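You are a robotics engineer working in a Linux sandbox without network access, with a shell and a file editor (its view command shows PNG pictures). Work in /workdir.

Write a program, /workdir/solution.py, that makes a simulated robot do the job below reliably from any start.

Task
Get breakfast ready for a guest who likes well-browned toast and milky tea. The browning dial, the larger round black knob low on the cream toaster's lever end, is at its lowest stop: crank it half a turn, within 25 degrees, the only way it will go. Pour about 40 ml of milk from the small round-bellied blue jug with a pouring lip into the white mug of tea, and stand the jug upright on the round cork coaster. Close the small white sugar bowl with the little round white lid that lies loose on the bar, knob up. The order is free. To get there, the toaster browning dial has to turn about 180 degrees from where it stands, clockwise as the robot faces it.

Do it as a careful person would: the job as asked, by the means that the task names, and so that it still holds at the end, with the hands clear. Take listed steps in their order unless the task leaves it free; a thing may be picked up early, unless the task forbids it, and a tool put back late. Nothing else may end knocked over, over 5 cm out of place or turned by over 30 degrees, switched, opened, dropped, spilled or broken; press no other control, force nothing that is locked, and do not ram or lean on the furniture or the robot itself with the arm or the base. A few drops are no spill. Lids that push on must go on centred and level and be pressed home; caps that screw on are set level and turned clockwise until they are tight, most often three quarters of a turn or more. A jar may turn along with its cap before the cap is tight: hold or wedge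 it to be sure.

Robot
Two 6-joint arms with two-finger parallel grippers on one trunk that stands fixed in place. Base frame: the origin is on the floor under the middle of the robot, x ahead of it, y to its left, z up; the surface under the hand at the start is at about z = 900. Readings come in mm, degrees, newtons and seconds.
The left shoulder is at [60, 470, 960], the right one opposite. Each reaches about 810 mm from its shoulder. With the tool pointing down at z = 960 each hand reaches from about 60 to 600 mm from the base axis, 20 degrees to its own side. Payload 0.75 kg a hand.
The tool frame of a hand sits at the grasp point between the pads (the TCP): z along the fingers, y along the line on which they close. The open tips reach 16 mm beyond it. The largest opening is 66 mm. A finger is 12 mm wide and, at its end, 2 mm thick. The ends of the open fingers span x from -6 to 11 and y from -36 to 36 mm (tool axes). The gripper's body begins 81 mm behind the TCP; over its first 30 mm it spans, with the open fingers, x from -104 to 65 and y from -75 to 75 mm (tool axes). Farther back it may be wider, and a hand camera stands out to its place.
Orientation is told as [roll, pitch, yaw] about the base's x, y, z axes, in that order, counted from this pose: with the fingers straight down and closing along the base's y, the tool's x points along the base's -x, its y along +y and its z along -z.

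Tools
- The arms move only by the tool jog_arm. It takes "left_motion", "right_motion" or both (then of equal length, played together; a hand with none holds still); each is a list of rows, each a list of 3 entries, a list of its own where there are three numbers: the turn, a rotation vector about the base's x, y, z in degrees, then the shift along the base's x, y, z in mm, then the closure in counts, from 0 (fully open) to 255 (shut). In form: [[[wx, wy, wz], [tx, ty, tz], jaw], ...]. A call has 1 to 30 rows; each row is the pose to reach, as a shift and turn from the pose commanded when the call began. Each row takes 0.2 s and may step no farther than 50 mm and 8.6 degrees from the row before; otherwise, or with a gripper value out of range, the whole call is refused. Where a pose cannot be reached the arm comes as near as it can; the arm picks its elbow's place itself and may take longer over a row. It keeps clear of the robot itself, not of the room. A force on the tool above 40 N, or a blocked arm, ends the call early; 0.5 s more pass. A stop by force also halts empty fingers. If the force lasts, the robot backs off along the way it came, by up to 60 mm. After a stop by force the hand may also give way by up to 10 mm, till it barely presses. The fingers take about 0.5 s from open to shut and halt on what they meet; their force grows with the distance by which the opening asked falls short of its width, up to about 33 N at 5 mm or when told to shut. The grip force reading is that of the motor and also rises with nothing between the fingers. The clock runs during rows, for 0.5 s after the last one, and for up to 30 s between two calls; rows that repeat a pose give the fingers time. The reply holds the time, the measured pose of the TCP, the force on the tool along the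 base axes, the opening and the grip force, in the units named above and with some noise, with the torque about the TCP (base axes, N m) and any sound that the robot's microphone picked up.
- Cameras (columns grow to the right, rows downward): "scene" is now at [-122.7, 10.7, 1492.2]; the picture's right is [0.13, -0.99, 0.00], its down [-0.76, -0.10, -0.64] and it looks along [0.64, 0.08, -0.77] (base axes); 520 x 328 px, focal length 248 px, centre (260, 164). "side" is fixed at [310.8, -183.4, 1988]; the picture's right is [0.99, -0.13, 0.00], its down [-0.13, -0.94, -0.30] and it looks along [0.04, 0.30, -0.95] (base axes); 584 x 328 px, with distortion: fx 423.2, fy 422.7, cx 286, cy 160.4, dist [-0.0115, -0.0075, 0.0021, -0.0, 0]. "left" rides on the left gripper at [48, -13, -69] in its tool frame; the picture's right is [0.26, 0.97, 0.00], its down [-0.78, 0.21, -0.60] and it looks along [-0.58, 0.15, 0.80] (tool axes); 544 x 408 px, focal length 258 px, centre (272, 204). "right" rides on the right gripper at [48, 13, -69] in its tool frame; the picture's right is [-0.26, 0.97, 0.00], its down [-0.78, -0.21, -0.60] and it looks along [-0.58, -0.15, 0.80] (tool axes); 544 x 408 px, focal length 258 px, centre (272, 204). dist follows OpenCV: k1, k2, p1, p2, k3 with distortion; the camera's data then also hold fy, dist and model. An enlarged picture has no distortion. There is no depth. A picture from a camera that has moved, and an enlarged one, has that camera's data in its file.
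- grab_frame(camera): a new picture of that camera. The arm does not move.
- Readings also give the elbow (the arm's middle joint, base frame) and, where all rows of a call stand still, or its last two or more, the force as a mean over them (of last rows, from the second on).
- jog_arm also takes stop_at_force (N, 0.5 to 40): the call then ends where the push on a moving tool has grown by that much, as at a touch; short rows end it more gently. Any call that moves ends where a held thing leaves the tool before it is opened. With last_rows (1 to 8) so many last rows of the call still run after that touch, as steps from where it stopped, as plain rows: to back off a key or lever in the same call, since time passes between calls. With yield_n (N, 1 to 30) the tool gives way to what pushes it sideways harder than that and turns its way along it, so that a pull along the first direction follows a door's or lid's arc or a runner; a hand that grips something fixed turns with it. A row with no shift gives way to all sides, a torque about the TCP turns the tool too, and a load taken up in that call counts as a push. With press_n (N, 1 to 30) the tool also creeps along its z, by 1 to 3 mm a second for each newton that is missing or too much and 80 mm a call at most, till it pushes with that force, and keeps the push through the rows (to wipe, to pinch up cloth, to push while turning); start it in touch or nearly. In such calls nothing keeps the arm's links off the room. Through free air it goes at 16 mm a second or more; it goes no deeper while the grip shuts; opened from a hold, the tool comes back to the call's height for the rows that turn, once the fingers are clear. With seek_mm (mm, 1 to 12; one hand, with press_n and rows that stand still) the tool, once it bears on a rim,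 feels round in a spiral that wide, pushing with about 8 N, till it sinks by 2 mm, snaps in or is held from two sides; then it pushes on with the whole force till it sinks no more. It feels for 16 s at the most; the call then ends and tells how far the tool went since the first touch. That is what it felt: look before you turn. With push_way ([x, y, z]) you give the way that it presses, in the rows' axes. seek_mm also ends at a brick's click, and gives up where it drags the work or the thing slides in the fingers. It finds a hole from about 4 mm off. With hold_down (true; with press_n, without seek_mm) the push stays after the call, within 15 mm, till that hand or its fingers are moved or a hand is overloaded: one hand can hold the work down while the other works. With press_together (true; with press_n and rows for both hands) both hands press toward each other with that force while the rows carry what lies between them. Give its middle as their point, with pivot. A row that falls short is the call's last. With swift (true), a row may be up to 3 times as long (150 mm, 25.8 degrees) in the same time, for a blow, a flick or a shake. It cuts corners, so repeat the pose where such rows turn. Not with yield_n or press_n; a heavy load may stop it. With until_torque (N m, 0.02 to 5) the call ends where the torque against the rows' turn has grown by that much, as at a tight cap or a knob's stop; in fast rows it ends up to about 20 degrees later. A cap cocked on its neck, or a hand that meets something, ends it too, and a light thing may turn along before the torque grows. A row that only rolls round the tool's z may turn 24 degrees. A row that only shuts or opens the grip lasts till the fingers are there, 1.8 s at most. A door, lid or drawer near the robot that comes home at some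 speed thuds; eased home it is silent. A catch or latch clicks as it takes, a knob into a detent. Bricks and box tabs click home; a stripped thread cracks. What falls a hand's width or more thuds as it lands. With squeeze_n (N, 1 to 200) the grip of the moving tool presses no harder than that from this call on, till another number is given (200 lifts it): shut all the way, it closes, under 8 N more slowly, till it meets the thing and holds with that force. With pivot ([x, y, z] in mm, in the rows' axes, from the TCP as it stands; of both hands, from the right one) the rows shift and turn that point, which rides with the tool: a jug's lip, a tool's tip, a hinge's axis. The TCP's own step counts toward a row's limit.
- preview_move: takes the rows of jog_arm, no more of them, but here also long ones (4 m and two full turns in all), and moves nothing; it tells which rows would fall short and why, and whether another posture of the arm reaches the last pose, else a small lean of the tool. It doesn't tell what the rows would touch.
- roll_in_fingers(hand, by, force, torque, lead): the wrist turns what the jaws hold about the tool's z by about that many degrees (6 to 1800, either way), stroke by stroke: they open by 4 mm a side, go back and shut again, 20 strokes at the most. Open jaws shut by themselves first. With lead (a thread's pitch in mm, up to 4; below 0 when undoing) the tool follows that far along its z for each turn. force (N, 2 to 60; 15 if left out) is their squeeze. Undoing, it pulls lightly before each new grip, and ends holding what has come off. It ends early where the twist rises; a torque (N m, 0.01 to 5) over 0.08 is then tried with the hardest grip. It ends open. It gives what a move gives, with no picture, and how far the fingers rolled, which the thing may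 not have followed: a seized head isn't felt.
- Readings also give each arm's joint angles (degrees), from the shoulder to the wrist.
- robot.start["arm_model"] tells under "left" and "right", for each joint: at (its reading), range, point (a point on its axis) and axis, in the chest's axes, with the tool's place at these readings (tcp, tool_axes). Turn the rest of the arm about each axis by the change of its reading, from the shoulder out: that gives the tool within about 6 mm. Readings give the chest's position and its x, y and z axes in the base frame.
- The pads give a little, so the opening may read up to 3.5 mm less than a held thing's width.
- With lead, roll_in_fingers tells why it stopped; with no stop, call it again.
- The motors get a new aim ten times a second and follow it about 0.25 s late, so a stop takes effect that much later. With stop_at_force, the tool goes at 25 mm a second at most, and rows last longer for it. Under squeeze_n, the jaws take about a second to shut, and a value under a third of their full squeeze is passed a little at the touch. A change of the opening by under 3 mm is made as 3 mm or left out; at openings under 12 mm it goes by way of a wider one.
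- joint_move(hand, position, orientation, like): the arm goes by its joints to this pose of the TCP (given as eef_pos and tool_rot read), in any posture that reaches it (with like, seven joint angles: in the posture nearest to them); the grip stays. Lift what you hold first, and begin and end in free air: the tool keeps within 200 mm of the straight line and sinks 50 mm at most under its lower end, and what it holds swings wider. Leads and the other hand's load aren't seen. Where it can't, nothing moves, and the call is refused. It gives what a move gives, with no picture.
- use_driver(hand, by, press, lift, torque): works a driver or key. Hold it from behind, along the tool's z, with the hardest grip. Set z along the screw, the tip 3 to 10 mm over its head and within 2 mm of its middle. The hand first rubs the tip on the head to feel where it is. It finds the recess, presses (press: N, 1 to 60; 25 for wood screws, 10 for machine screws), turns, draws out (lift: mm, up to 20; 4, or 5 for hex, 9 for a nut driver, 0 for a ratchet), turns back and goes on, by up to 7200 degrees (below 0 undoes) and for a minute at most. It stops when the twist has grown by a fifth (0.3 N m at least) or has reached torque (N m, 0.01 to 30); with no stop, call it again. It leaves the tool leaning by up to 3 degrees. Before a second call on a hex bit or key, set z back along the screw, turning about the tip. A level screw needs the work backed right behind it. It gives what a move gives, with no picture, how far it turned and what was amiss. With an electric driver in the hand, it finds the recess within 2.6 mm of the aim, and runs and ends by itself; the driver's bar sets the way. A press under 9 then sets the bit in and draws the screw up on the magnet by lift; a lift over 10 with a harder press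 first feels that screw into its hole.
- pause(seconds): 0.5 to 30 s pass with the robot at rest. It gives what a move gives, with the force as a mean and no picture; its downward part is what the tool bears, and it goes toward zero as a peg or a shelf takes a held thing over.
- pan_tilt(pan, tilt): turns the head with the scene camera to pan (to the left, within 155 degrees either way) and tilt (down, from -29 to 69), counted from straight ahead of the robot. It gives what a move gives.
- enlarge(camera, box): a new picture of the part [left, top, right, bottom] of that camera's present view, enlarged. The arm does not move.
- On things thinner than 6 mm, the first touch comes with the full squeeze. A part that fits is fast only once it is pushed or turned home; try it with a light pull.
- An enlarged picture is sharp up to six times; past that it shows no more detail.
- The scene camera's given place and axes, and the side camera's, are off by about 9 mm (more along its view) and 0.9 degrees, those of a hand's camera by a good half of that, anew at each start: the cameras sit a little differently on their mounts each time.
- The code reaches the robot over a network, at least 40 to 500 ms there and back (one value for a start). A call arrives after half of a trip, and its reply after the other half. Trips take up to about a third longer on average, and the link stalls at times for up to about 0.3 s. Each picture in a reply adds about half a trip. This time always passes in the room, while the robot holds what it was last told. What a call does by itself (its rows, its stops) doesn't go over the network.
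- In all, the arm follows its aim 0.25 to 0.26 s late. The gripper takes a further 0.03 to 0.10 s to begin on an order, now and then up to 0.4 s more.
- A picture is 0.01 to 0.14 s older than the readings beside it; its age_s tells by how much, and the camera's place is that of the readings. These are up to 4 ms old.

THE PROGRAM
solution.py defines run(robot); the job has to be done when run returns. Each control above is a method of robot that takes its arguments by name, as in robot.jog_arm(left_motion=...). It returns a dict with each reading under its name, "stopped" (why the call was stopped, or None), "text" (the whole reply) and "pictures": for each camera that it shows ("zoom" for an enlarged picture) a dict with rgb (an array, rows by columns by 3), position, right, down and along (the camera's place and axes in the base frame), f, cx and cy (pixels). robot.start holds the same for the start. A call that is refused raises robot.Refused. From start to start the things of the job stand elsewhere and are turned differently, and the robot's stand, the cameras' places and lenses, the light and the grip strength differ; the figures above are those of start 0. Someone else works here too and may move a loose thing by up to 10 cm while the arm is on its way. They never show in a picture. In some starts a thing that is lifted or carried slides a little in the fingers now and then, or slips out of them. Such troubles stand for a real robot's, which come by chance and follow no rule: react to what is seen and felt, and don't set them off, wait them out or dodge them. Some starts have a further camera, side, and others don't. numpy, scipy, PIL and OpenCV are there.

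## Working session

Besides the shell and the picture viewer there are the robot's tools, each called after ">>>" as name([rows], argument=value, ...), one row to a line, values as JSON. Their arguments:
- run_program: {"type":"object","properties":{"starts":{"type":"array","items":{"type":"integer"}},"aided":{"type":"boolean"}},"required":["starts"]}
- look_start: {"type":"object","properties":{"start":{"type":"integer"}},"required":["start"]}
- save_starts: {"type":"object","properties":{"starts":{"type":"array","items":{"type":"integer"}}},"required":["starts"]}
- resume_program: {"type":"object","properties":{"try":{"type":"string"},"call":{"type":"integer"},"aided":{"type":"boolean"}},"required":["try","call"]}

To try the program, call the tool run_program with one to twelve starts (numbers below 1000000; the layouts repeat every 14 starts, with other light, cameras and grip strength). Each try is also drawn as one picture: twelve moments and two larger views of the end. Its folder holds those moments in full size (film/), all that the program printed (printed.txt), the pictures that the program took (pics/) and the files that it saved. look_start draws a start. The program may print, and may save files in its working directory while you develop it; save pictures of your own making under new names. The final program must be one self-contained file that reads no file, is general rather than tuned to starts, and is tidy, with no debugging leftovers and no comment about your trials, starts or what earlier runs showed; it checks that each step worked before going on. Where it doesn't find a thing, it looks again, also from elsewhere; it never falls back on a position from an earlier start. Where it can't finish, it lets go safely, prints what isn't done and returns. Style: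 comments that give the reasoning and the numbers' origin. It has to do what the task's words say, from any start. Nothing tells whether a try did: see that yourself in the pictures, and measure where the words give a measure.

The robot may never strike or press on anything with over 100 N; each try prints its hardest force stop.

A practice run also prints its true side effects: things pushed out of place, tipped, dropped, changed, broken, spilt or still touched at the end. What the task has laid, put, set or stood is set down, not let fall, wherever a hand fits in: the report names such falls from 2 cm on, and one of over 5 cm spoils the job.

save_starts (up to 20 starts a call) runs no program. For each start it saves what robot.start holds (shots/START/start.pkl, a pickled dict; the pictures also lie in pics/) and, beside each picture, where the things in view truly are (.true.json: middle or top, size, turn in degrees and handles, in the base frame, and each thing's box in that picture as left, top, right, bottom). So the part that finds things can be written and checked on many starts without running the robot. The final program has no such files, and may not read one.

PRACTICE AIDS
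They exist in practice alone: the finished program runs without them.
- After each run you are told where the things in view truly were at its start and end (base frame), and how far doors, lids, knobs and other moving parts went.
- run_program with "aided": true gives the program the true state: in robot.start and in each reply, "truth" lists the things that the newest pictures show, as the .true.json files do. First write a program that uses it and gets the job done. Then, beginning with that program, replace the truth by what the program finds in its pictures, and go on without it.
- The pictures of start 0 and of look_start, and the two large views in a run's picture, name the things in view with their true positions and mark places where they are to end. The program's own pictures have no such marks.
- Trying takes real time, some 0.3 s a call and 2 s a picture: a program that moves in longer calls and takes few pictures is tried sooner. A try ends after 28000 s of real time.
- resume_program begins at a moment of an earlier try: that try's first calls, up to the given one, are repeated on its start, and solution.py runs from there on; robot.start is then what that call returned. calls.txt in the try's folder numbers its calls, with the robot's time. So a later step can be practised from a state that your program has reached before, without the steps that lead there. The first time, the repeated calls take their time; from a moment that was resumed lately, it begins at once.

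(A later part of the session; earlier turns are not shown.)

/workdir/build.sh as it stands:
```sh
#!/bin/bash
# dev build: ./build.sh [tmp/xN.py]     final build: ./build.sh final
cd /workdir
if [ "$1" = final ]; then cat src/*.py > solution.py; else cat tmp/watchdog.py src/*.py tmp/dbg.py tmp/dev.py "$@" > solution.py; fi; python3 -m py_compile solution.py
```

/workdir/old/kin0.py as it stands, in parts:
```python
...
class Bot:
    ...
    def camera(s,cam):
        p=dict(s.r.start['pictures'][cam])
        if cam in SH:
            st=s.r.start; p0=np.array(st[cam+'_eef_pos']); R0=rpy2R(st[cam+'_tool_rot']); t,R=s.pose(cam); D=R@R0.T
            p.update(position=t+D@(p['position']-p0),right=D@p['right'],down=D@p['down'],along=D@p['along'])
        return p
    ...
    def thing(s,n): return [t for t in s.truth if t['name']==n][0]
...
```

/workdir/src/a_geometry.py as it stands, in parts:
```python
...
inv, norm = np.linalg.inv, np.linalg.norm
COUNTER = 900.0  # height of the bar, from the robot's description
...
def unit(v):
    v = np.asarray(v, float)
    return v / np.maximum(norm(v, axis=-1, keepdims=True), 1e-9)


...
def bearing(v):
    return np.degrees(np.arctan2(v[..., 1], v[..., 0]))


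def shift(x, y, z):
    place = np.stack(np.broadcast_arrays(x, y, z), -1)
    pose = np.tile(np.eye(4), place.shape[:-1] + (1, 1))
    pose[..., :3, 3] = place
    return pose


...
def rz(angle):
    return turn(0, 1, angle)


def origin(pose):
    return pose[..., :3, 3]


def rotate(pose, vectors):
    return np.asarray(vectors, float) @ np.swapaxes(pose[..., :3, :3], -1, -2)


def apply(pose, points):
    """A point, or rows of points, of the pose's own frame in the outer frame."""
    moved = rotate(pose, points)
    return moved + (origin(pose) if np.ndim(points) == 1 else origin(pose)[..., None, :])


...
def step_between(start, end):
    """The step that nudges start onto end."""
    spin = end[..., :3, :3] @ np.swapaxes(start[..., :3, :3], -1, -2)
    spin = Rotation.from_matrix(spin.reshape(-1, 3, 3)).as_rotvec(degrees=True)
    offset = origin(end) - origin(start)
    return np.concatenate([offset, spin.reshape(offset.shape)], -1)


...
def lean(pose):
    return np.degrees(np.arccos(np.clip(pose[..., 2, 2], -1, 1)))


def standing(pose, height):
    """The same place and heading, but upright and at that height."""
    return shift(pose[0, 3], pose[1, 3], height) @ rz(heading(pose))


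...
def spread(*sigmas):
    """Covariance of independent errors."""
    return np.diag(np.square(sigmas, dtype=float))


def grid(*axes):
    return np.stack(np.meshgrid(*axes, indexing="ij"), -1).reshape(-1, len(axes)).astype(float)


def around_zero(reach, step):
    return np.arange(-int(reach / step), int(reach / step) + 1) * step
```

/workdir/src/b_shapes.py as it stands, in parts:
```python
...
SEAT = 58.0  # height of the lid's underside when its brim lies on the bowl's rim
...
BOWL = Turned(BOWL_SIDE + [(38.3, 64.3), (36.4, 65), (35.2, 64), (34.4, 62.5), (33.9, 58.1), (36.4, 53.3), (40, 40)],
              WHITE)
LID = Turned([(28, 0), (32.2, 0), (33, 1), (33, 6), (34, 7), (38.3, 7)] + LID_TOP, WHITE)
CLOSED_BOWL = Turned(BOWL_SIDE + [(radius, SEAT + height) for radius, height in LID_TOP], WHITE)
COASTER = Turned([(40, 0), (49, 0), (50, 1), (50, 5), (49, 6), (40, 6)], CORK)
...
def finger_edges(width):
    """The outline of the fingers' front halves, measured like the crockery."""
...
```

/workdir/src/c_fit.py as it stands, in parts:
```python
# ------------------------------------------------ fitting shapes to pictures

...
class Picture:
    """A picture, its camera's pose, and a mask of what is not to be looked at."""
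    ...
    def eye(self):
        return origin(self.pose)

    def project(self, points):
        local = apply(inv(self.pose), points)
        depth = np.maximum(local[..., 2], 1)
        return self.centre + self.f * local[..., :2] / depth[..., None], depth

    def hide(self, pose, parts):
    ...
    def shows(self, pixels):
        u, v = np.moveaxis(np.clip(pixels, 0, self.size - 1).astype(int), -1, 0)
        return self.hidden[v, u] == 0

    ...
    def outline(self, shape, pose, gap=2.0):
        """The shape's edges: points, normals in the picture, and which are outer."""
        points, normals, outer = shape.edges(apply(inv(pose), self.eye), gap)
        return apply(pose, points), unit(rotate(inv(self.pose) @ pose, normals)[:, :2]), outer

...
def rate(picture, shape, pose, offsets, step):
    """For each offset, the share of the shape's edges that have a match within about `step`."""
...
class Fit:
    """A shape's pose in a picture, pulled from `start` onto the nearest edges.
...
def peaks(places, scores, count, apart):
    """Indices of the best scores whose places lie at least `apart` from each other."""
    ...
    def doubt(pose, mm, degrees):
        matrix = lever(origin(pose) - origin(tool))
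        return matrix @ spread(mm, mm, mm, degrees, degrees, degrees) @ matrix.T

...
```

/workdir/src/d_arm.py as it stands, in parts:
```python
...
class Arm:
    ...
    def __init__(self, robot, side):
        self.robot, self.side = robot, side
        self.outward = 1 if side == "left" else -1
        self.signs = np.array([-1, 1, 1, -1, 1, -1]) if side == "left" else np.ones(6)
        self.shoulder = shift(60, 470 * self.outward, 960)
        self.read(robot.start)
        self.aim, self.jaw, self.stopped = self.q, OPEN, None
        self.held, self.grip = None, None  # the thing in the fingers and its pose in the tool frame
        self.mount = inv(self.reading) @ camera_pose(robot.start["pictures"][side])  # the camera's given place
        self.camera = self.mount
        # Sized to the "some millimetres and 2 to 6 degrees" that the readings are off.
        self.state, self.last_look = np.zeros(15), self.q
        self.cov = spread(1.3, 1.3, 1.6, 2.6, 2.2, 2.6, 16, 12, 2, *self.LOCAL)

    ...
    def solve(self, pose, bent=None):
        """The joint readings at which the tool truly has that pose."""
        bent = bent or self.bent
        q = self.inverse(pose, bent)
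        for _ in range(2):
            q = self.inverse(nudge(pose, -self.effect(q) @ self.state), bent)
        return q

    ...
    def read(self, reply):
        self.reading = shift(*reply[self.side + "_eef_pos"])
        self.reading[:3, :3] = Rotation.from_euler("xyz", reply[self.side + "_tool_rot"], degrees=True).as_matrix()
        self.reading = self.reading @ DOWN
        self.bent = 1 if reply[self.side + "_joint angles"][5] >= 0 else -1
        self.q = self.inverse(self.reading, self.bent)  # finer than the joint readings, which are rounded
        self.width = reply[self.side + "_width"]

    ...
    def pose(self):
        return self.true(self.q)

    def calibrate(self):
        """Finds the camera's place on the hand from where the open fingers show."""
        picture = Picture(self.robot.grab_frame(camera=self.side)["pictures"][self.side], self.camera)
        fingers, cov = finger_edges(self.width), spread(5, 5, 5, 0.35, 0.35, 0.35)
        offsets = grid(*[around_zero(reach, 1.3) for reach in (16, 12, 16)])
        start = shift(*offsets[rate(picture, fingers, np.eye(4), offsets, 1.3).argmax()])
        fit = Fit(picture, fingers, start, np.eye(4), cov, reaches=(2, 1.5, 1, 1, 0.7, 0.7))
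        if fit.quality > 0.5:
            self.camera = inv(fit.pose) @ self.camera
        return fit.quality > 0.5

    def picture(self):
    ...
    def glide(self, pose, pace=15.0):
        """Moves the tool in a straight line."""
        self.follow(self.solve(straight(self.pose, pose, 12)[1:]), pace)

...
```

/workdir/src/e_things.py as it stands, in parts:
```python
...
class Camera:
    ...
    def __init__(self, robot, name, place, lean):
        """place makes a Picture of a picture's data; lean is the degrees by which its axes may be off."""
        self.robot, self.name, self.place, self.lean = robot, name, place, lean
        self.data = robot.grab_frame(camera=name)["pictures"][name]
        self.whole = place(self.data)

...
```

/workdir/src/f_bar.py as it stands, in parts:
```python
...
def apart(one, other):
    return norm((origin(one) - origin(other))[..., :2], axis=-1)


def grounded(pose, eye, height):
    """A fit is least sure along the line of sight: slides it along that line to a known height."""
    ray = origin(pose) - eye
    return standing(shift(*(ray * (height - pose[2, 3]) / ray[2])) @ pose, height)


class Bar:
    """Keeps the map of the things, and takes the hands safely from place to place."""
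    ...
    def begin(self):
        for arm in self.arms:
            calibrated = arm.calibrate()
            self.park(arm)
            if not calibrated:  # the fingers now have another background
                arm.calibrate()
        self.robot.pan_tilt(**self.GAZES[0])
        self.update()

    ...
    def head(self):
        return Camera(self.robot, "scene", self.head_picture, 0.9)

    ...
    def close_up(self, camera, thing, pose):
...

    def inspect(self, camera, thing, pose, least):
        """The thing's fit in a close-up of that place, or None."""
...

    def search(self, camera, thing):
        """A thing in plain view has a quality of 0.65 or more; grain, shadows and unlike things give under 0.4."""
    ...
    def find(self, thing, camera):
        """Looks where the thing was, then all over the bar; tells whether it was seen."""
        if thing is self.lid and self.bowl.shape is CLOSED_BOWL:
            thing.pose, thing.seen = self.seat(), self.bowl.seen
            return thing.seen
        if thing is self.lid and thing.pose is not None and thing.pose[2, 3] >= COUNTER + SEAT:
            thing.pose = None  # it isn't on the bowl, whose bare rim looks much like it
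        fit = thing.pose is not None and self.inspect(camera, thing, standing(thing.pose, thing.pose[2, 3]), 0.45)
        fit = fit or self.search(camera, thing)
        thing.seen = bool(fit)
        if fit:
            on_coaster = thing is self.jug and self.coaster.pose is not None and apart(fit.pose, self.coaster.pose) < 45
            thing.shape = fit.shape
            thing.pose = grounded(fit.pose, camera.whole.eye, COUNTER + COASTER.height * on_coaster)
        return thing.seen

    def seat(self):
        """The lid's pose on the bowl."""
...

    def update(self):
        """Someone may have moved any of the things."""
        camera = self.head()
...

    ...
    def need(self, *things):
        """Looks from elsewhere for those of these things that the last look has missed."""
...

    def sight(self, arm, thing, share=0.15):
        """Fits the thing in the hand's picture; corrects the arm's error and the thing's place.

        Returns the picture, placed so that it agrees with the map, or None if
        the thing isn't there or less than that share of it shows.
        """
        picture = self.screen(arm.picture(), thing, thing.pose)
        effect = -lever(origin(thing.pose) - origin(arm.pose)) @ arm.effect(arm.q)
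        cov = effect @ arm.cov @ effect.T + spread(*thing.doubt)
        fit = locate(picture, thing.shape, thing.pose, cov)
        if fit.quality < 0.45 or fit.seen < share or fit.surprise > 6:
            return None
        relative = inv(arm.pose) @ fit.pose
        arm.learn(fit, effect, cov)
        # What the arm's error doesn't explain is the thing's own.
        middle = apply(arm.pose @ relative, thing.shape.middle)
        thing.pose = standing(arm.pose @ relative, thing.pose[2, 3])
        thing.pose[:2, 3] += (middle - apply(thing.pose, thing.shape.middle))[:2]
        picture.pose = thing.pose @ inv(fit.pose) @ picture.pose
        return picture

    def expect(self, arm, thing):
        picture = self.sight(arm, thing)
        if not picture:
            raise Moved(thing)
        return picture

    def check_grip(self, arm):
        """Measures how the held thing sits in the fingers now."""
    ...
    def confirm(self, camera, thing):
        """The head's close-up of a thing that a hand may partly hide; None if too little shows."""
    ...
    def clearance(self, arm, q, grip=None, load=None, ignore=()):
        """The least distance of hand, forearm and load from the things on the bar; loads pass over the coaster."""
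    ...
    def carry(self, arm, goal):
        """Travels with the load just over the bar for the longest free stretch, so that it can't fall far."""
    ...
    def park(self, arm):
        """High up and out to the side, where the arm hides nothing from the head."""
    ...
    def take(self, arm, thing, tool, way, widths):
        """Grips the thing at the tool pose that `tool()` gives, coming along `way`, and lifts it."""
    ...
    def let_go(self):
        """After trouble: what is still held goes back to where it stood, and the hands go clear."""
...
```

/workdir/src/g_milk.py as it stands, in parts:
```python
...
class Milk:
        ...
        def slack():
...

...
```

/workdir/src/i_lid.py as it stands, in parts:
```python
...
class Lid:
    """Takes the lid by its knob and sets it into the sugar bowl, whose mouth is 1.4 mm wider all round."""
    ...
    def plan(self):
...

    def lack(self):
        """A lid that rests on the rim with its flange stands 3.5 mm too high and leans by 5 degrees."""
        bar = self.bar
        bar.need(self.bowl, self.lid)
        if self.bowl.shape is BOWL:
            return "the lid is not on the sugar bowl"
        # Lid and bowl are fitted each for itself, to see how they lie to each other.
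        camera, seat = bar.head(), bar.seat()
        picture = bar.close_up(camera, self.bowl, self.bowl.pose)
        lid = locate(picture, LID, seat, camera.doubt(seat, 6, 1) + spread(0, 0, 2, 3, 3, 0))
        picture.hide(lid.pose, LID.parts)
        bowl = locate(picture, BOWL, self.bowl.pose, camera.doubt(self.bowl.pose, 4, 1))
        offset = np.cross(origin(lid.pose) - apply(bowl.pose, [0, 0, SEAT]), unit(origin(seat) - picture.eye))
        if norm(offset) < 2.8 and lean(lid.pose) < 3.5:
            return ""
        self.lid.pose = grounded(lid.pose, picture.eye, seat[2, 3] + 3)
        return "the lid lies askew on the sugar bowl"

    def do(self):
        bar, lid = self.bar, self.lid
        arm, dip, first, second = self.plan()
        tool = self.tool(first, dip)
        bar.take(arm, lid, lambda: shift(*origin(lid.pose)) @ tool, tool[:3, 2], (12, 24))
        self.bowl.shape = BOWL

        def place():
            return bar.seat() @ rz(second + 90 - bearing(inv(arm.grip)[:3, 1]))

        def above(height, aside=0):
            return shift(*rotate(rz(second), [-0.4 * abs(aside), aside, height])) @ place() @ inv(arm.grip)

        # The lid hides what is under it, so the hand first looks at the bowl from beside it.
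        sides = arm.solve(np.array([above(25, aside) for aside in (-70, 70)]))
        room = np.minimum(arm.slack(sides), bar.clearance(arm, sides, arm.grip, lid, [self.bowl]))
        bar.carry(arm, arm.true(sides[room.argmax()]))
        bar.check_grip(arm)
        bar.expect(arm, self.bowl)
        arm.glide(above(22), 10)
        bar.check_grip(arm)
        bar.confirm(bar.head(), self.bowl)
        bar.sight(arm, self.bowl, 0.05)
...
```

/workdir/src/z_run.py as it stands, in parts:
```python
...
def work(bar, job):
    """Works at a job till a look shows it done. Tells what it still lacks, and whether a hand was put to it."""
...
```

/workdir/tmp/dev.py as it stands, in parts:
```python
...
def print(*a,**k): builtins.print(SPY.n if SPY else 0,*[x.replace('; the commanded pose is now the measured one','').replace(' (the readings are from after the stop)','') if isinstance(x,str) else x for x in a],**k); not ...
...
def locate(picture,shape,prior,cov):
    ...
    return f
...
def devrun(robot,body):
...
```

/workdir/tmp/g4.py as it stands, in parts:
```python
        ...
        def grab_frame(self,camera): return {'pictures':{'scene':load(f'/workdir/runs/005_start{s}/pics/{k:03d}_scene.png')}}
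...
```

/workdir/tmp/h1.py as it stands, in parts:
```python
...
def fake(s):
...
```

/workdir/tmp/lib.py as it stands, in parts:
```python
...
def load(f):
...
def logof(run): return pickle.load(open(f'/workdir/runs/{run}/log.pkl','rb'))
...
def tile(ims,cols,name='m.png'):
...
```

>>> run_program(starts=[29])

```text
start 29: the program ran to its end; ended at 361 s after 295 calls; force stops 1, the hardest at 40 N; side effects: none; picture: runs/019_start29/film.png
truly, at the start (base frame, mm): sugar bowl lid middle [563.0, -334.0, 918.0], turned 166.0 degrees; sugar bowl middle [457.0, -187.0, 932.0], turned -51.0 degrees; toaster browning dial middle [632.0, 250.0, 938.0], turned to 0.0 degrees (shut 0.0, open 250.0); milk jug middle [460.0, 144.0, 950.0], turned -121.0 degrees; mug middle [604.0, -106.0, 947.0], turned -10.0 degrees; coaster middle [464.0, 358.0, 903.0], turned -145.0 degrees; slice of bread middle [489.0, -530.0, 913.0]; side plate middle [490.0, -530.0, 910.0], turned -90.0 degrees
truly, at the end (base frame, mm): sugar bowl lid middle [563.0, -334.0, 918.0], turned 166.0 degrees; sugar bowl middle [457.0, -187.0, 932.0], turned -51.0 degrees; toaster browning dial middle [632.0, 250.0, 938.0], turned to 0.0 degrees (shut 0.0, open 250.0); milk jug middle [471.0, 29.0, 950.0], turned -173.0 degrees; mug middle [604.0, -106.0, 947.0], turned -10.0 degrees; coaster middle [464.0, 358.0, 903.0], turned -145.0 degrees; slice of bread middle [489.0, -530.0, 913.0]; side plate middle [490.0, -530.0, 910.0], turned -90.0 degrees
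truly, parts that move: toaster browning dial turns from 0 (shut) to 250 (open) degrees: 0 at the start, 0 to 0 on the way, 0 at the end; toaster lever slides from 0 (shut) to 76 (open) mm: -0 at the start, -0 to -0 on the way, -0 at the end; top bar drawer slides from 0 (shut) to 390 (open) mm: 0 at the start, 0 to 0 on the way, 0 at the end; toaster cancel button slides from 0 (shut) to 2 (open) mm: -0 at the start, -0 to -0 on the way, -0 at the end; dial turns from 0 (shut) to 355 (open) degrees: 0 at the start, 0 to 0 on the way, 0 at the end; kettle switch turns from 0 (shut) to 14 (open) degrees: 0 at the start, 0 to 0 on the way, 0 at the end
17 take jug left [468.6 140.8] dip 45 aside -47
92 r 89 45 47 | [-1.  3. -0.] r[ 0. -0. -1.] w60.6 slack -7 clear 93
131 r 86 45 47 | [-2.  3.  2.] r[-2. -1. -2.] w59.7 slack -7 clear 88
166 r 83 45 47 | [0. 3. 1.] r[0. 1. 0.] w59.8 slack -7 clear 85
197 r 89 45 25 | [ 0.  3. -2.] r[-0.  0. -3.] w60.8 slack -7 clear 88
229 r 86 45 25 | [-5.  1.  4.] r[-0. -2. -2.] w59.5 slack -7 clear 83
262 r 86 35 30 | [ 0.  4. -1.] r[-4.  1. -3.] w59.8 slack -7 clear 90
295 r 86 55 48 | [-2.  3. -1.] r[-4. -0. -6.] w60.3 slack -7 clear 79
295 robot t 360 real 514 cpu 40
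```

```bash
cd /workdir && grep -H calibrate runs/018_*/detail.txt runs/017_*/detail.txt | cut -c1-120; cd tmp; cat > p4.py <<'E'
from h1 import *
import re
bar=fake(0)
ims=[]
for run in sys.argv[1:]:
    L=logof(run); C=[e for e in L if e[0]=='call']
    for side in ('left','right'):
        arm=bar.arms[side=='right']
        e=[c for c in C if c[2]=='grab_frame' and c[3]['camera']==side][0]
        d=e[4]['pictures'][side]; p=Picture(d,arm.mount)
        fingers,cov=finger_edges(65.9),spread(5,5,5,.35,.35,.35)
        offsets=grid(*[around_zero(r,1.3) for r in (16,12,16)])
        start=shift(*offsets[rate(p,fingers,np.eye(4),offsets,1.3).argmax()])
        fit=Fit(p,fingers,start,np.eye(4),cov,reaches=(2,1.5,1,1,.7,.7))
        im=np.uint8(255*(p.rgb/255.)**0.6)
        for u,v in p.project(p.outline(fingers,fit.pose)[0])[0]: cv2.circle(im,(int(u),int(v)),1,(255,0,0),-1)
        cv2.putText(im,f'{run} {side} q{fit.quality:.2f}',(5,18),0,.6,(255,255,0),2); ims.append(im)
        print(run,side,d['f'],fit.quality,fit.step,np.sqrt(np.diag(fit.cov)))
tile(ims,2)
E
python3 p4.py 019_start29 018_start39
```

```text
runs/018_start15/detail.txt:1 calibrate True [ 1.1 -3.  -2.  -0.1  0.   0.1]
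runs/018_start15/detail.txt:3 calibrate True [ 1.6 -7.8  8.  -0.  -0.   0.1]
runs/018_start21/detail.txt:1 calibrate True [ 1.3 -3.3 -0.2 -0.   0.  -0. ]
runs/018_start21/detail.txt:3 calibrate True [ 1.8 -2.9  4.4  0.  -0.  -0.1]
runs/018_start22/detail.txt:1 calibrate True [ 0.4  0.8 -0.2  0.  -0.  -0.1]
runs/018_start22/detail.txt:3 calibrate True [ 1.4 -8.6 -2.   0.  -0.   0.1]
runs/018_start26/detail.txt:1 calibrate True [ 3.1 -2.3 -2.4  0.   0.  -0.1]
runs/018_start26/detail.txt:3 calibrate True [-2.8 -1.9  4.1  0.1  0.  -0. ]
runs/018_start29/detail.txt:1 calibrate True [-2.2  1.3  7.2 -0.  -0.   0. ]
runs/018_start29/detail.txt:3 calibrate True [-5.5 -4.8  0.4 -0.   0.1  0.2]
runs/018_start31/detail.txt:1 calibrate True [-6.  -2.7 10.   0.1  0.  -0.1]
runs/018_start31/detail.txt:3 calibrate True [ 3.6  2.1 -3.7 -0.1 -0.   0. ]
runs/018_start39/detail.txt:1 calibrate True [-0.9  1.2  6.2  0.  -0.   0. ]
runs/018_start39/detail.txt:3 calibrate True [-8.5 -4.7  7.6 -0.  -0.   0. ]
runs/018_start44/detail.txt:1 calibrate True [ 0.4  0.2 -2.4  0.1 -0.  -0.1]
runs/018_start44/detail.txt:3 calibrate True [-0.8  0.8 -3.7 -0.  -0.1  0.1]
runs/018_start48/detail.txt:1 calibrate True [-1.2  1.5  3.4  0.1 -0.  -0.1]
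runs/018_start48/detail.txt:3 calibrate True [ 0.6 -2.4 -0.1  0.1  0.  -0.1]
runs/018_start5/detail.txt:1 calibrate True [-1.5  3.5  5.  -0.1  0.   0. ]
runs/018_start5/detail.txt:3 calibrate True [-4.9  1.9 -2.7  0.1 -0.  -0.1]
runs/017_start15/detail.txt:1 calibrate True [ 1.1 -3.  -2.  -0.1  0.   0.1]
runs/017_start15/detail.txt:3 calibrate True [ 1.6 -7.8  8.  -0.  -0.   0.1]
runs/017_start17/detail.txt:1 calibrate True [ 0.9 -1.   4.2 -0.1 -0.   0.1]
runs/017_start17/detail.txt:3 calibrate True [-8.6 -4.4 12.9 -0.  -0.   0. ]
runs/017_start18/detail.txt:1 calibrate True [ 9.8 -2.6 -3.7 -0.1  0.  -0. ]
runs/017_start18/detail.txt:3 calibrate True [ 1.9 -3.  -1.5 -0.1 -0.   0.1]
runs/017_start21/detail.txt:1 calibrate True [ 1.3 -3.3 -0.2 -0.   0.  -0. ]
runs/017_start21/detail.txt:3 calibrate True [ 1.8 -2.9  4.4  0.  -0.  -0.1]
runs/017_start22/detail.txt:1 calibrate True [ 0.4  0.8 -0.2  0.  -0.  -0.1]
runs/017_start22/detail.txt:3 calibrate True [ 1.4 -8.6 -2.   0.  -0.   0.1]
runs/017_start24/detail.txt:1 calibrate True [ 1.5 -5.9 -2.9  0.1 -0.  -0. ]
runs/017_start24/detail.txt:3 calibrate True [-0.  -2.1  2.6  0.1  0.  -0.1]
runs/017_start26/detail.txt:1 calibrate True [ 3.1 -2.3 -2.4  0.   0.  -0.1]
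runs/017_start26/detail.txt:3 calibrate True [-2.8 -1.9  4.1  0.1  0.  -0. ]
runs/017_start27/detail.txt:1 calibrate True [-1.3  2.5  4.8  0.1  0.  -0.2]
runs/017_start27/detail.txt:3 calibrate True [-1.2 -3.4  1.3 -0.1 -0.   0.1]
runs/017_start5/detail.txt:1 calibrate True [-1.5  3.5  5.  -0.1  0.   0. ]
runs/017_start5/detail.txt:3 calibrate True [-4.9  1.9 -2.7  0.1 -0.  -0.1]
runs/017_start9/detail.txt:1 calibrate True [-2.   2.1  4.8  0.1  0.  -0. ]
runs/017_start9/detail.txt:3 calibrate True [ 2.7  2.8 -5.5 -0.1 -0.   0.1]
019_start29 left 258.5 1.0 [ 2.33 -1.4  -7.6   0.04  0.03 -0.03] [0.21 0.22 0.61 0.29 0.31 0.26]
019_start29 right 258.5 0.49074074074074076 [ 5.26  4.79 -0.04  0.03 -0.04 -0.14] [1.29 1.44 3.74 0.34 0.34 0.32]
018_start39 left 258.5 0.810346229816928 [ 1.75 -1.64 -6.33 -0.02  0.01 -0.02] [0.25 0.25 0.91 0.3  0.33 0.34]
018_start39 right 258.5 0.9910870965376541 [ 7.82  5.82 -7.66  0.04  0.03 -0.08] [0.19 0.19 0.57 0.28 0.31 0.25]
```

View /workdir/tmp/m.png

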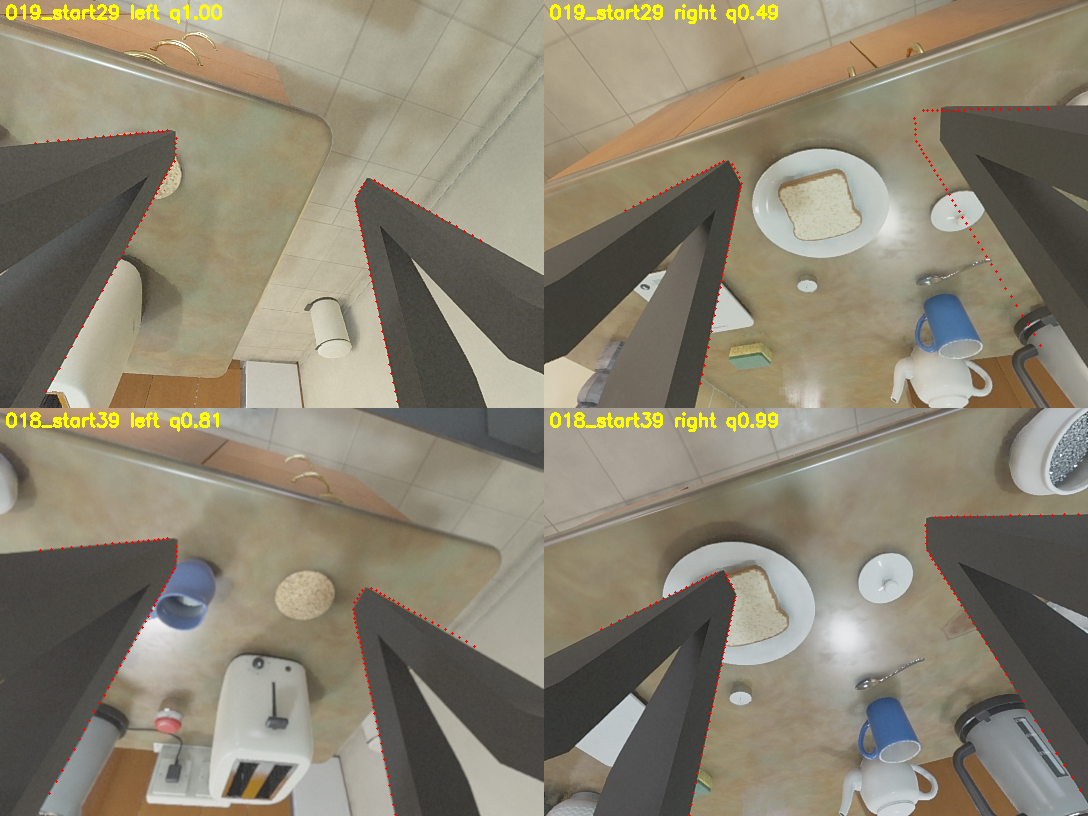

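>>> save_starts(starts=[100,101,102,103,104,105,106,107,108,109,110,111,112,113,114,115,116,117,118,119])

```text
shots/100: start.pkl, pics/000_scene.true.json, pics/000_right.true.json, pics/000_left.true.json, pics/000_side.true.json
shots/101: start.pkl, pics/000_scene.true.json, pics/000_right.true.json, pics/000_left.true.json, pics/000_side.true.json
shots/102: start.pkl, pics/000_scene.true.json, pics/000_right.true.json, pics/000_left.true.json, pics/000_side.true.json
shots/103: start.pkl, pics/000_scene.true.json, pics/000_right.true.json, pics/000_left.true.json, pics/000_side.true.json
shots/104: start.pkl, pics/000_scene.true.json, pics/000_right.true.json, pics/000_left.true.json, pics/000_side.true.json
shots/105: start.pkl, pics/000_scene.true.json, pics/000_right.true.json, pics/000_left.true.json, pics/000_side.true.json
shots/106: start.pkl, pics/000_scene.true.json, pics/000_right.true.json, pics/000_left.true.json, pics/000_side.true.json
shots/107: start.pkl, pics/000_scene.true.json, pics/000_right.true.json, pics/000_left.true.json, pics/000_side.true.json
shots/108: start.pkl, pics/000_scene.true.json, pics/000_right.true.json, pics/000_left.true.json, pics/000_side.true.json
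shots/109: start.pkl, pics/000_scene.true.json, pics/000_right.true.json, pics/000_left.true.json, pics/000_side.true.json
shots/110: start.pkl, pics/000_scene.true.json, pics/000_right.true.json, pics/000_left.true.json, pics/000_side.true.json
shots/111: start.pkl, pics/000_scene.true.json, pics/000_right.true.json, pics/000_left.true.json, pics/000_side.true.json
shots/112: start.pkl, pics/000_scene.true.json, pics/000_right.true.json, pics/000_left.true.json, pics/000_side.true.json
shots/113: start.pkl, pics/000_scene.true.json, pics/000_right.true.json, pics/000_left.true.json, pics/000_side.true.json
shots/114: start.pkl, pics/000_scene.true.json, pics/000_right.true.json, pics/000_left.true.json, pics/000_side.true.json
shots/115: start.pkl, pics/000_scene.true.json, pics/000_right.true.json, pics/000_left.true.json, pics/000_side.true.json
shots/116: start.pkl, pics/000_scene.true.json, pics/000_right.true.json, pics/000_left.true.json, pics/000_side.true.json
shots/117: start.pkl, pics/000_scene.true.json, pics/000_right.true.json, pics/000_left.true.json, pics/000_side.true.json
shots/118: start.pkl, pics/000_scene.true.json, pics/000_right.true.json, pics/000_left.true.json, pics/000_side.true.json
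shots/119: start.pkl, pics/000_scene.true.json, pics/000_right.true.json, pics/000_left.true.json, pics/000_side.true.json
```

```bash
cd /workdir && ls shots | tr '\n' ' '; cd tmp; cat > p5.py <<'E'
from h1 import *
import os
def cal(d,mount):
    p=Picture(d,mount)
    fingers,cov=finger_edges(65.9),spread(7,7,7,.35,.35,.35)
    offsets=grid(*[around_zero(r,1.3) for r in (22,18,26)])
    sc=rate(p,fingers,np.eye(4),offsets,1.3)
    F=[Fit(p,fingers,shift(*offsets[i]),np.eye(4),cov,reaches=(3,2,1.5,1,1,.7,.7)) for i in peaks(offsets,sc,6,4)]
    return F
def old(d,mount):
    p=Picture(d,mount)
    fingers,cov=finger_edges(65.9),spread(5,5,5,.35,.35,.35)
    offsets=grid(*[around_zero(r,1.3) for r in (16,12,16)])
    start=shift(*offsets[rate(p,fingers,np.eye(4),offsets,1.3).argmax()])
    return Fit(p,fingers,start,np.eye(4),cov,reaches=(2,1.5,1,1,.7,.7))
bar=fake(0); items=[]
for f in sorted(glob.glob('../shots/*/start.pkl'),key=lambda f:int(f.split('/')[2])):
    s=pickle.load(open(f,'rb'))
    for side in ('left','right'): items.append((f.split('/')[2],side,s['pictures'][side]))
for run in ('019_start29','018_start31','018_start39','017_start17','017_start18'):
    C=[e for e in logof(run) if e[0]=='call']
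    for side in ('left','right'): items.append((run,side,[c for c in C if c[2]=='grab_frame' and c[3]['camera']==side][0][4]['pictures'][side]))
S=[];Q=[]
for name,side,d in items:
    m=bar.arms[side=='right'].mount; t0=time.time(); F=cal(d,m); t=time.time()-t0; o=old(d,m); b=max(F,key=lambda f:f.quality); S.append(b.step); Q.append(b.quality)
    if b.quality<.85 or norm((o.step-b.step)[:3])>1: print(name,side,'old q%.2f'%o.quality,o.step[:3],'new',b.step[:3],np.array([f.quality for f in F]),'%.1fs'%t)
S=np.array(S); print(len(S),S.mean(0),S.std(0),abs(S).max(0),np.percentile(Q,[0,5,10,50]))
E
time python3 p5.py
```

```text
0 1 10 100 101 102 103 104 105 106 107 108 109 11 110 111 112 113 114 115 116 117 118 119 12 13 2 3 4 5 6 7 8 9 9 left old q0.78 [ 2.01 -2.86 -4.95] new [ 2.03 -2.86 -5.1 ] [0.78 0.78 0.78 0.78 0.77 0.67] 0.4s
11 left old q0.75 [ 4.17  0.03 -0.55] new [ 4.2   0.   -0.64] [0.76 0.76 0.76 0.69 0.7  0.69] 0.4s
108 left old q0.66 [ 0.94  4.08 -3.54] new [ 1.    4.06 -3.81] [0.69 0.69 0.7  0.63 0.69 0.7 ] 0.4s
019_start29 right old q0.49 [ 5.26  4.79 -0.04] new [ 8.24  8.12 -8.54] [0.81 0.81 0.66 0.53 0.28 0.81] 0.4s
78 [ 0.99  0.76 -2.27 -0.01  0.01  0.01] [4.64 3.12 5.25 0.07 0.03 0.08] [10.3   9.16 13.42  0.14  0.07  0.18] [0.7  0.86 0.92 0.99]
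real	0m39.395s
user	0m38.549s
sys	0m0.528s
```

```bash
cd /workdir && python3 - <<'E'
def sub(f,a,b):
    s=open(f).read(); assert s.count(a)==1,(f,a,s.count(a)); open(f,'w').write(s.replace(a,b))
sub('src/d_arm.py','''        picture = Picture(self.robot.grab_frame(camera=self.side)["pictures"][self.side], self.camera)
        fingers, cov = finger_edges(self.width), spread(5, 5, 5, 0.35, 0.35, 0.35)
        offsets = grid(*[around_zero(reach, 1.3) for reach in (16, 12, 16)])
        start = shift(*offsets[rate(picture, fingers, np.eye(4), offsets, 1.3).argmax()])
        fit = Fit(picture, fingers, start, np.eye(4), cov, reaches=(2, 1.5, 1, 1, 0.7, 0.7))
        if fit.quality > 0.5:
            self.camera = inv(fit.pose) @ self.camera
        return fit.quality > 0.5
''','''        picture = Picture(self.robot.grab_frame(camera=self.side)["pictures"][self.side], self.mount)
        fingers, cov = finger_edges(self.width), spread(7, 7, 7, 0.35, 0.35, 0.35)
        offsets = grid(*[around_zero(reach, 1.3) for reach in (22, 18, 26)])  # four times the usual error
        for i in peaks(offsets, rate(picture, fingers, np.eye(4), offsets, 1.3), 6, 4):
            fit = Fit(picture, fingers, shift(*offsets[i]), np.eye(4), cov, (3, 2, 1.5, 1, 1, 0.7, 0.7))
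            if fit.quality > self.camera_quality:
                self.camera, self.camera_quality = inv(fit.pose) @ self.mount, fit.quality
''')
sub('src/d_arm.py','''        self.camera = self.mount
''','''        self.camera, self.camera_quality = self.mount, 0.55  # to beat: a fit to one finger alone gives 0.5
''')
sub('src/f_bar.py','''            calibrated = arm.calibrate()
            self.park(arm)
            if not calibrated:  # the fingers now have another background
                arm.calibrate()
''','''            arm.calibrate()
            self.park(arm)
            if arm.camera_quality < 0.85:  # the fingers now have another background
                arm.calibrate()
''')
sub('src/f_bar.py','''        if thing is self.lid and self.bowl.shape is CLOSED_BOWL:
            thing.pose, thing.seen = self.seat(), self.bowl.seen
            return thing.seen
        if thing is self.lid and thing.pose is not None and thing.pose[2, 3] >= COUNTER + SEAT:
            thing.pose = None  # it isn't on the bowl, whose bare rim looks much like it
        fit = thing.pose is not None and self.inspect(camera, thing, standing(thing.pose, thing.pose[2, 3]), 0.45)
        fit = fit or self.search(camera, thing)
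        thing.seen = bool(fit)
        if fit:
            on_coaster = thing is self.jug and self.coaster.pose is not None and apart(fit.pose, self.coaster.pose) < 45
            thing.shape = fit.shape
            thing.pose = grounded(fit.pose, camera.whole.eye, COUNTER + COASTER.height * on_coaster)
        return thing.seen
''','''        if thing is self.lid and (self.bowl.shape is CLOSED_BOWL or self.lid_on_bowl()):
            # Lying askew, the lid matches neither form of the bowl; it is still there unless it lies elsewhere.
            fit = self.bowl.shape is BOWL and self.search(camera, thing)
            if not fit or apart(grounded(fit.pose, camera.whole.eye, COUNTER + SEAT), self.bowl.pose) < 35:
                thing.pose, thing.seen = self.seat(), self.bowl.seen
                return thing.seen
        else:
            fit = thing.pose is not None and self.inspect(camera, thing, standing(thing.pose, thing.pose[2, 3]), 0.45)
            fit = fit or self.search(camera, thing)
        thing.seen = bool(fit)
        if fit:
            on_coaster = thing is self.jug and self.coaster.pose is not None and apart(fit.pose, self.coaster.pose) < 45
            thing.shape = fit.shape
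            thing.pose = grounded(fit.pose, camera.whole.eye, COUNTER + COASTER.height * on_coaster)
        return thing.seen

    def lid_on_bowl(self):
        return self.lid.pose is not None and self.lid.pose[2, 3] > COUNTER + SEAT / 2
''')
sub('src/i_lid.py','''        if self.bowl.shape is BOWL:
            return "the lid is not on the sugar bowl"
''','''        if not bar.lid_on_bowl():
            return "the lid is not on the sugar bowl"
''')
sub('src/i_lid.py','''        lid = locate(picture, LID, seat, camera.doubt(seat, 6, 1) + spread(0, 0, 2, 3, 3, 0))
''','''        lid = locate(picture, LID, seat, camera.doubt(seat, 7, 1) + spread(0, 0, 2, 4, 4, 0))
''')
E
cat tmp/n2.py; grep -n "calibrate" tmp/dev.py
```

```text
from lib import *
for run in ['011_start0','011_start9','011_start11']+['013_start%d'%s for s in (15,16,17,18,19,20,21,22,24,26,27)]:
    L=logof(run); F=[f for f in fits(L,'BOWL') if f[1].f>400]
    n,p,prior,cov,pose,q=F[-1]
    p.hidden[3:-3,3:-3]=0; p.gradients={}
    class C: whole=p; lean=0.9
    d=lambda *a: Camera.doubt(C,*a)
    T=job_things()[2]; f=T.identify(p,prior,d(prior,7,1.5),0.45)
    if not f: print(run,'none'); continue
    B=grounded(f.pose,p.eye,900); seat=shift(*apply(B,[0,0,SEAT]))
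    lid=locate(p,LID,seat,d(seat,6,1)+spread(0,0,2,3,3,0)); p.hide(lid.pose,LID.parts); b=locate(p,BOWL,B,d(B,4,1))
    off=np.cross(origin(lid.pose)-apply(b.pose,[0,0,SEAT]),unit(origin(seat)-p.eye))
    print(run,n,f.shape is CLOSED_BOWL,'q%.2f lid q%.2f bowl q%.2f s%.2f off %.1f lean %.1f'%(f.quality,lid.quality,b.quality,b.seen,norm(off),lean(lid.pose)))
32:spy(Arm,'calibrate',lambda s,r:(r,step_between(s.mount,s.camera)))
```

```bash
cd /workdir && grep -H "BOWL hand sight" runs/01[378]_*/detail.txt | sed 's/runs.//; s/.detail.txt//; s/fit BOWL hand sight//' | awk '{print $1,$2,$3,$4,$5,$6,$7,$8}' | paste - - | cut -c1-170; echo; for s in JUG LID PANEL; do cat runs/01[78]_*/detail.txt | grep "$s hand sight" | sed 's/.* q\([0-9.]*\) .*/\1/' | sort -n | awk -v s=$s '{a[NR]=$1} END{print s,NR,a[1],a[2],a[3],a[int(NR*.05)],a[int(NR*.2)],a[int(NR*.5)]}'; done
```

```text
013_start15:454 q0.97 s0.48 z0.6 [-1.1 -1.9 -0.3 0.	013_start15:459 q0.90 s0.29 z0.5 [-1.2 -1.7 0.5 -0.1
013_start16:256 q0.96 s0.39 z0.9 [-1.7 -2.8 0.9 0.2	013_start16:261 q0.93 s0.33 z0.4 [-1. -1. -0.2 0.1
013_start17:455 q0.98 s0.24 z0.8 [ 3.4 -0. 1.3	013_start17:460 q0.00 s0.00 z0.0 [0. 0. 0. 0.
013_start18:517 q0.99 s0.61 z1.4 [-5.7 3.6 -0. -0.	013_start18:522 q0.88 s0.31 z0.6 [-2. 0.9 -0.5 -0.1
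013_start19:299 q0.94 s0.52 z0.8 [ 1.1 -0.9 1.2	013_start19:304 q0.80 s0.39 z0.7 [ 2.3 1.5 -0.4
013_start20:366 q0.83 s0.55 z0.7 [ 1.5 1. 2.6	013_start20:371 q0.82 s0.35 z0.4 [ 1.4 -0.7 -0.3
013_start21:380 q0.89 s0.49 z0.9 [ 5. -0.3 1.5	013_start21:385 q0.73 s0.34 z0.2 [-0.1 -0.3 0.4 -0.
013_start22:513 q0.97 s0.63 z0.5 [-0.8 -0.4 1.4 -0.1	013_start22:518 q0.75 s0.25 z0.3 [ 0.8 -0.8 -0.
013_start24:245 q0.77 s0.53 z0.7 [-1.8 -2.8 0.5 -0.1	013_start24:250 q0.89 s0.25 z0.3 [-0.3 0.2 -0. -0.2
013_start26:312 q0.86 s0.36 z0.1 [-0.4 0.1 0.2 -0.1	013_start26:317 q0.78 s0.26 z0.6 [ 1.9 -0.6 -0.4
013_start27:335 q0.97 s0.46 z0.4 [-1. -0.2 0.7 -0.3	013_start27:340 q0.78 s0.24 z0.4 [-0. 0.6 -0.5 -0.2
017_start15:366 q0.98 s0.47 z0.5 [-2.2 -0.4 0.1 0.1	017_start15:371 q0.90 s0.33 z0.3 [-0.9 -0.2 0.4 -0.
017_start17:288 q0.95 s0.23 z0.8 [ 4. -1. -0.1	017_start17:293 q0.00 s0.00 z0.0 [0. 0. 0. 0.
017_start18:312 q0.97 s0.62 z1.1 [-3.6 3.6 0.4 -0.1	017_start18:317 q0.92 s0.27 z0.5 [-1.2 0.7 -0.5 -0.
017_start21:275 q0.90 s0.49 z0.9 [ 4.8 -0.1 1.4	017_start21:280 q0.73 s0.40 z0.4 [-0.1 -0.1 0.7 -0.1
017_start22:377 q0.92 s0.61 z0.4 [-0.4 -1.2 0.9 -0.2	017_start22:382 q0.64 s0.25 z0.2 [ 0. -0.7 -0.2
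017_start24:271 q0.75 s0.52 z0.7 [-2.3 -2.9 0.7 -0.1	017_start24:276 q0.93 s0.25 z0.3 [ 0.2 0.2 -0.1
017_start26:342 q0.96 s0.39 z0.4 [-0.4 1.2 1. 0.	017_start26:347 q0.79 s0.19 z0.2 [ 0.3 0.9 -0.
017_start27:238 q0.95 s0.40 z0.4 [-1.7 -0.1 0.7 -0.	017_start27:243 q0.72 s0.22 z0.7 [ 3.1 0.3 0.2
017_start5:339 q0.85 s0.46 z1.0 [ 3.2 4.7 1.5	017_start5:344 q0.94 s0.18 z0.3 [ 1.1 0.1 -0.2
017_start9:274 q0.82 s0.52 z0.8 [-0.7 -3.9 -0.6 -0.	017_start9:279 q0.99 s0.38 z0.6 [-0.7 -2.2 -0.2 -0.1
018_start15:327 q0.98 s0.46 z0.4 [-1.5 -0.2 0.5 0.2	018_start15:332 q0.87 s0.29 z0.2 [-0.3 -0.1 0.4 -0.
018_start21:506 q0.86 s0.63 z0.8 [ 1.4 -2.3 2.1	018_start21:511 q0.76 s0.32 z0.3 [ 1.2 0.1 0.1
018_start22:308 q0.99 s0.62 z0.4 [ 0.1 -0.8 1.1	018_start22:313 q0.75 s0.23 z0.2 [ 0.8 -0.5 -0.2
018_start26:326 q0.93 s0.33 z0.2 [-0.3 -0.2 -0.4 -0.1	018_start26:331 q0.86 s0.12 z0.4 [ 1. -0.8 0.8
018_start29:474 q0.97 s0.28 z0.3 [-0. -0.9 -0.4 -0.	018_start29:479 q0.82 s0.10 z0.6 [ 2. -0.7 0.5
018_start31:264 q0.94 s0.45 z0.6 [ 1.8 -1.6 -1.1	018_start31:269 q0.91 s0.40 z0.2 [ 0.1 0.1 0.4
018_start39:275 q1.00 s0.10 z1.1 [-3.7 -2.5 -1.8 -0.3	018_start39:316 q1.00 s0.10 z1.0 [-4.3 -1.6 -1.2 -0.2
018_start39:361 q0.79 s0.08 z0.5 [-2.3 -1. 0. 0.	018_start39:402 q1.00 s0.09 z0.7 [-3.2 -0.5 0.1 -0.
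018_start39:444 q0.54 s0.30 z3.2 [14.6 2.1 -0.1 0.	018_start39:449 q0.00 s0.00 z0.0 [0. 0. 0. 0.
018_start44:360 q0.81 s0.41 z0.9 [ 2.6 1.9 2.2	018_start44:365 q0.62 s0.33 z1.1 [ 1.1 2.5 1.5
018_start48:221 q0.83 s0.57 z1.0 [ 2.8 3.5 2.9	018_start48:226 q0.92 s0.28 z0.4 [ 1.7 0.2 -0.3
018_start5:224 q0.85 s0.45 z0.9 [ 3.3 4.3 0.9	018_start5:229 q0.97 s0.14 z0.3 [ 0.6 0.6 0.4

JUG 153 0.52 0.64 0.67 0.76 0.84 0.90
LID 82 0.08 0.20 0.57 0.64 0.74 0.90
PANEL 312 0.78 0.78 0.79 0.91 0.98 0.99
```

```bash
cd /workdir && python3 - <<'E'
def sub(f,a,b):
    s=open(f).read(); assert s.count(a)==1,(f,a,s.count(a)); open(f,'w').write(s.replace(a,b))
sub('src/f_bar.py','''    def sight(self, arm, thing, share=0.15):
        """Fits the thing in the hand's picture; corrects the arm's error and the thing's place.

        Returns the picture, placed so that it agrees with the map, or None if
        the thing isn't there or less than that share of it shows.
        """''','''    def sight(self, arm, thing, least):
        """Fits the thing in the hand's picture; corrects the arm's error and the thing's place.

        Returns the picture, placed so that it agrees with the map, or None if
        too little of the thing shows, or its fit is under the least quality.
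        """''')
sub('src/f_bar.py','''fit.quality < 0.45 or fit.seen < share or''','''fit.quality < least or fit.seen < 0.12 or''')
sub('src/f_bar.py','''    def expect(self, arm, thing):
        picture = self.sight(arm, thing)
''','''    def expect(self, arm, thing, least=0.45):
        picture = self.sight(arm, thing, least)
''')
s=open('src/i_lid.py').read()
i=s.index('    def lack(self):')
s=s[:i]+'''    def lack(self):
        """A lid that rests on the rim with its flange stands 3.5 mm too high and leans by 5 degrees."""
        bar = self.bar
        bar.need(self.bowl, self.lid)
        if not bar.lid_on_bowl():
            return "the lid is not on the sugar bowl"
        # Lid and bowl are fitted each for itself, to see how they lie to each other.
        camera, seat = bar.head(), bar.seat()
        picture = bar.close_up(camera, self.bowl, self.bowl.pose)
        lid = locate(picture, LID, seat, camera.doubt(seat, 7, 1) + spread(0, 0, 2, 4, 4, 0))
        picture.hide(lid.pose, LID.parts)
        bowl = locate(picture, BOWL, self.bowl.pose, camera.doubt(self.bowl.pose, 4, 1))
        offset = np.cross(origin(lid.pose) - apply(bowl.pose, [0, 0, SEAT]), unit(origin(seat) - picture.eye))
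        if self.bowl.shape is CLOSED_BOWL and norm(offset) < 2.8 and lean(lid.pose) < 3.5:
            return ""
        self.lid.pose = grounded(lid.pose, picture.eye, seat[2, 3] + 3)
        self.lid.doubt = np.array([4, 4, 2, 5, 5, 1])
        return "the lid lies askew on the sugar bowl"

    def lookout(self, arm, above):
        """The lid hides what is under it: the nearest tool pose beside `above` that shows enough of the bowl."""
        picture = arm.picture()
        picture.hide(arm.pose @ arm.grip, LID.parts)
        offsets = grid([0, -30, -60], [-100, -85, -70, 70, 85, 100], [0])
        tools = shift(*rotate(rz(bearing(above[:3, 2])), offsets).T) @ above
        edges = [picture.outline(BOWL, bowl)[0] for bowl in arm.pose @ inv(tools) @ self.bowl.pose]
        shown = np.array([picture.shows(picture.project(points)[0]).mean() for points in edges])
        q = arm.solve(tools)
        room = np.minimum(arm.slack(q), self.bar.clearance(arm, q, arm.grip, self.lid, [self.bowl]))
        return tools[np.argmax(100 * np.minimum(shown, 0.45) - 0.3 * norm(offsets, axis=1) + 4 * np.minimum(room, 10))]

    def do(self):
        bar, lid = self.bar, self.lid
        arm, dip, first, second = self.plan()
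        tool = self.tool(first, dip)
        bar.take(arm, lid, lambda: shift(*origin(lid.pose)) @ tool, tool[:3, 2], (12, 24))
        self.bowl.shape = BOWL

        def place():
            return bar.seat() @ rz(second + 90 - bearing(inv(arm.grip)[:3, 1]))

        def above(height):
            return shift(0, 0, height) @ place() @ inv(arm.grip)

        bar.carry(arm, self.lookout(arm, above(25)))
        bar.check_grip(arm)
        bar.expect(arm, self.bowl, 0.6)  # bare china this near gives 0.75 or more
        arm.glide(above(22), 10)
        bar.check_grip(arm)
        bar.confirm(bar.head(), self.bowl)
        bar.sight(arm, self.bowl, 0.6)
        bar.leave(arm, place())


'''
open('src/i_lid.py','w').write(s)
sub('tmp/dev.py',"(r,step_between(s.mount,s.camera))","(round(s.camera_quality,2),step_between(s.mount,s.camera))")
E
cat > tmp/x31.py <<'E'
def body(robot):
    bar=Bar(robot); L=Lid(bar); bar.begin()
    _leave=Bar.leave
    for off in ((7,0),(0,-12),(-14,4),(8,15),(-4,3)):
        def leave(self,arm,place):
            Bar.leave=_leave; _leave(self,arm,shift(*off,3)@place); bar.lid.pose=place
        Bar.leave=leave
        try:
            if not L.lack(): bar.lid.pose=bar.seat()
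            L.do()
        except Trouble as t: print('trouble',t); bar.let_go()
        Bar.leave=_leave
        bar.update(); lack=L.lack(); print(off,'closed' if bar.bowl.shape is CLOSED_BOWL else 'open',lack,origin(bar.lid.pose)-origin(bar.seat()))
        print('  ->',work(bar,L))
def run(robot): devrun(robot,body)
E
./build.sh tmp/x31.py
```

```text
(no output)
```

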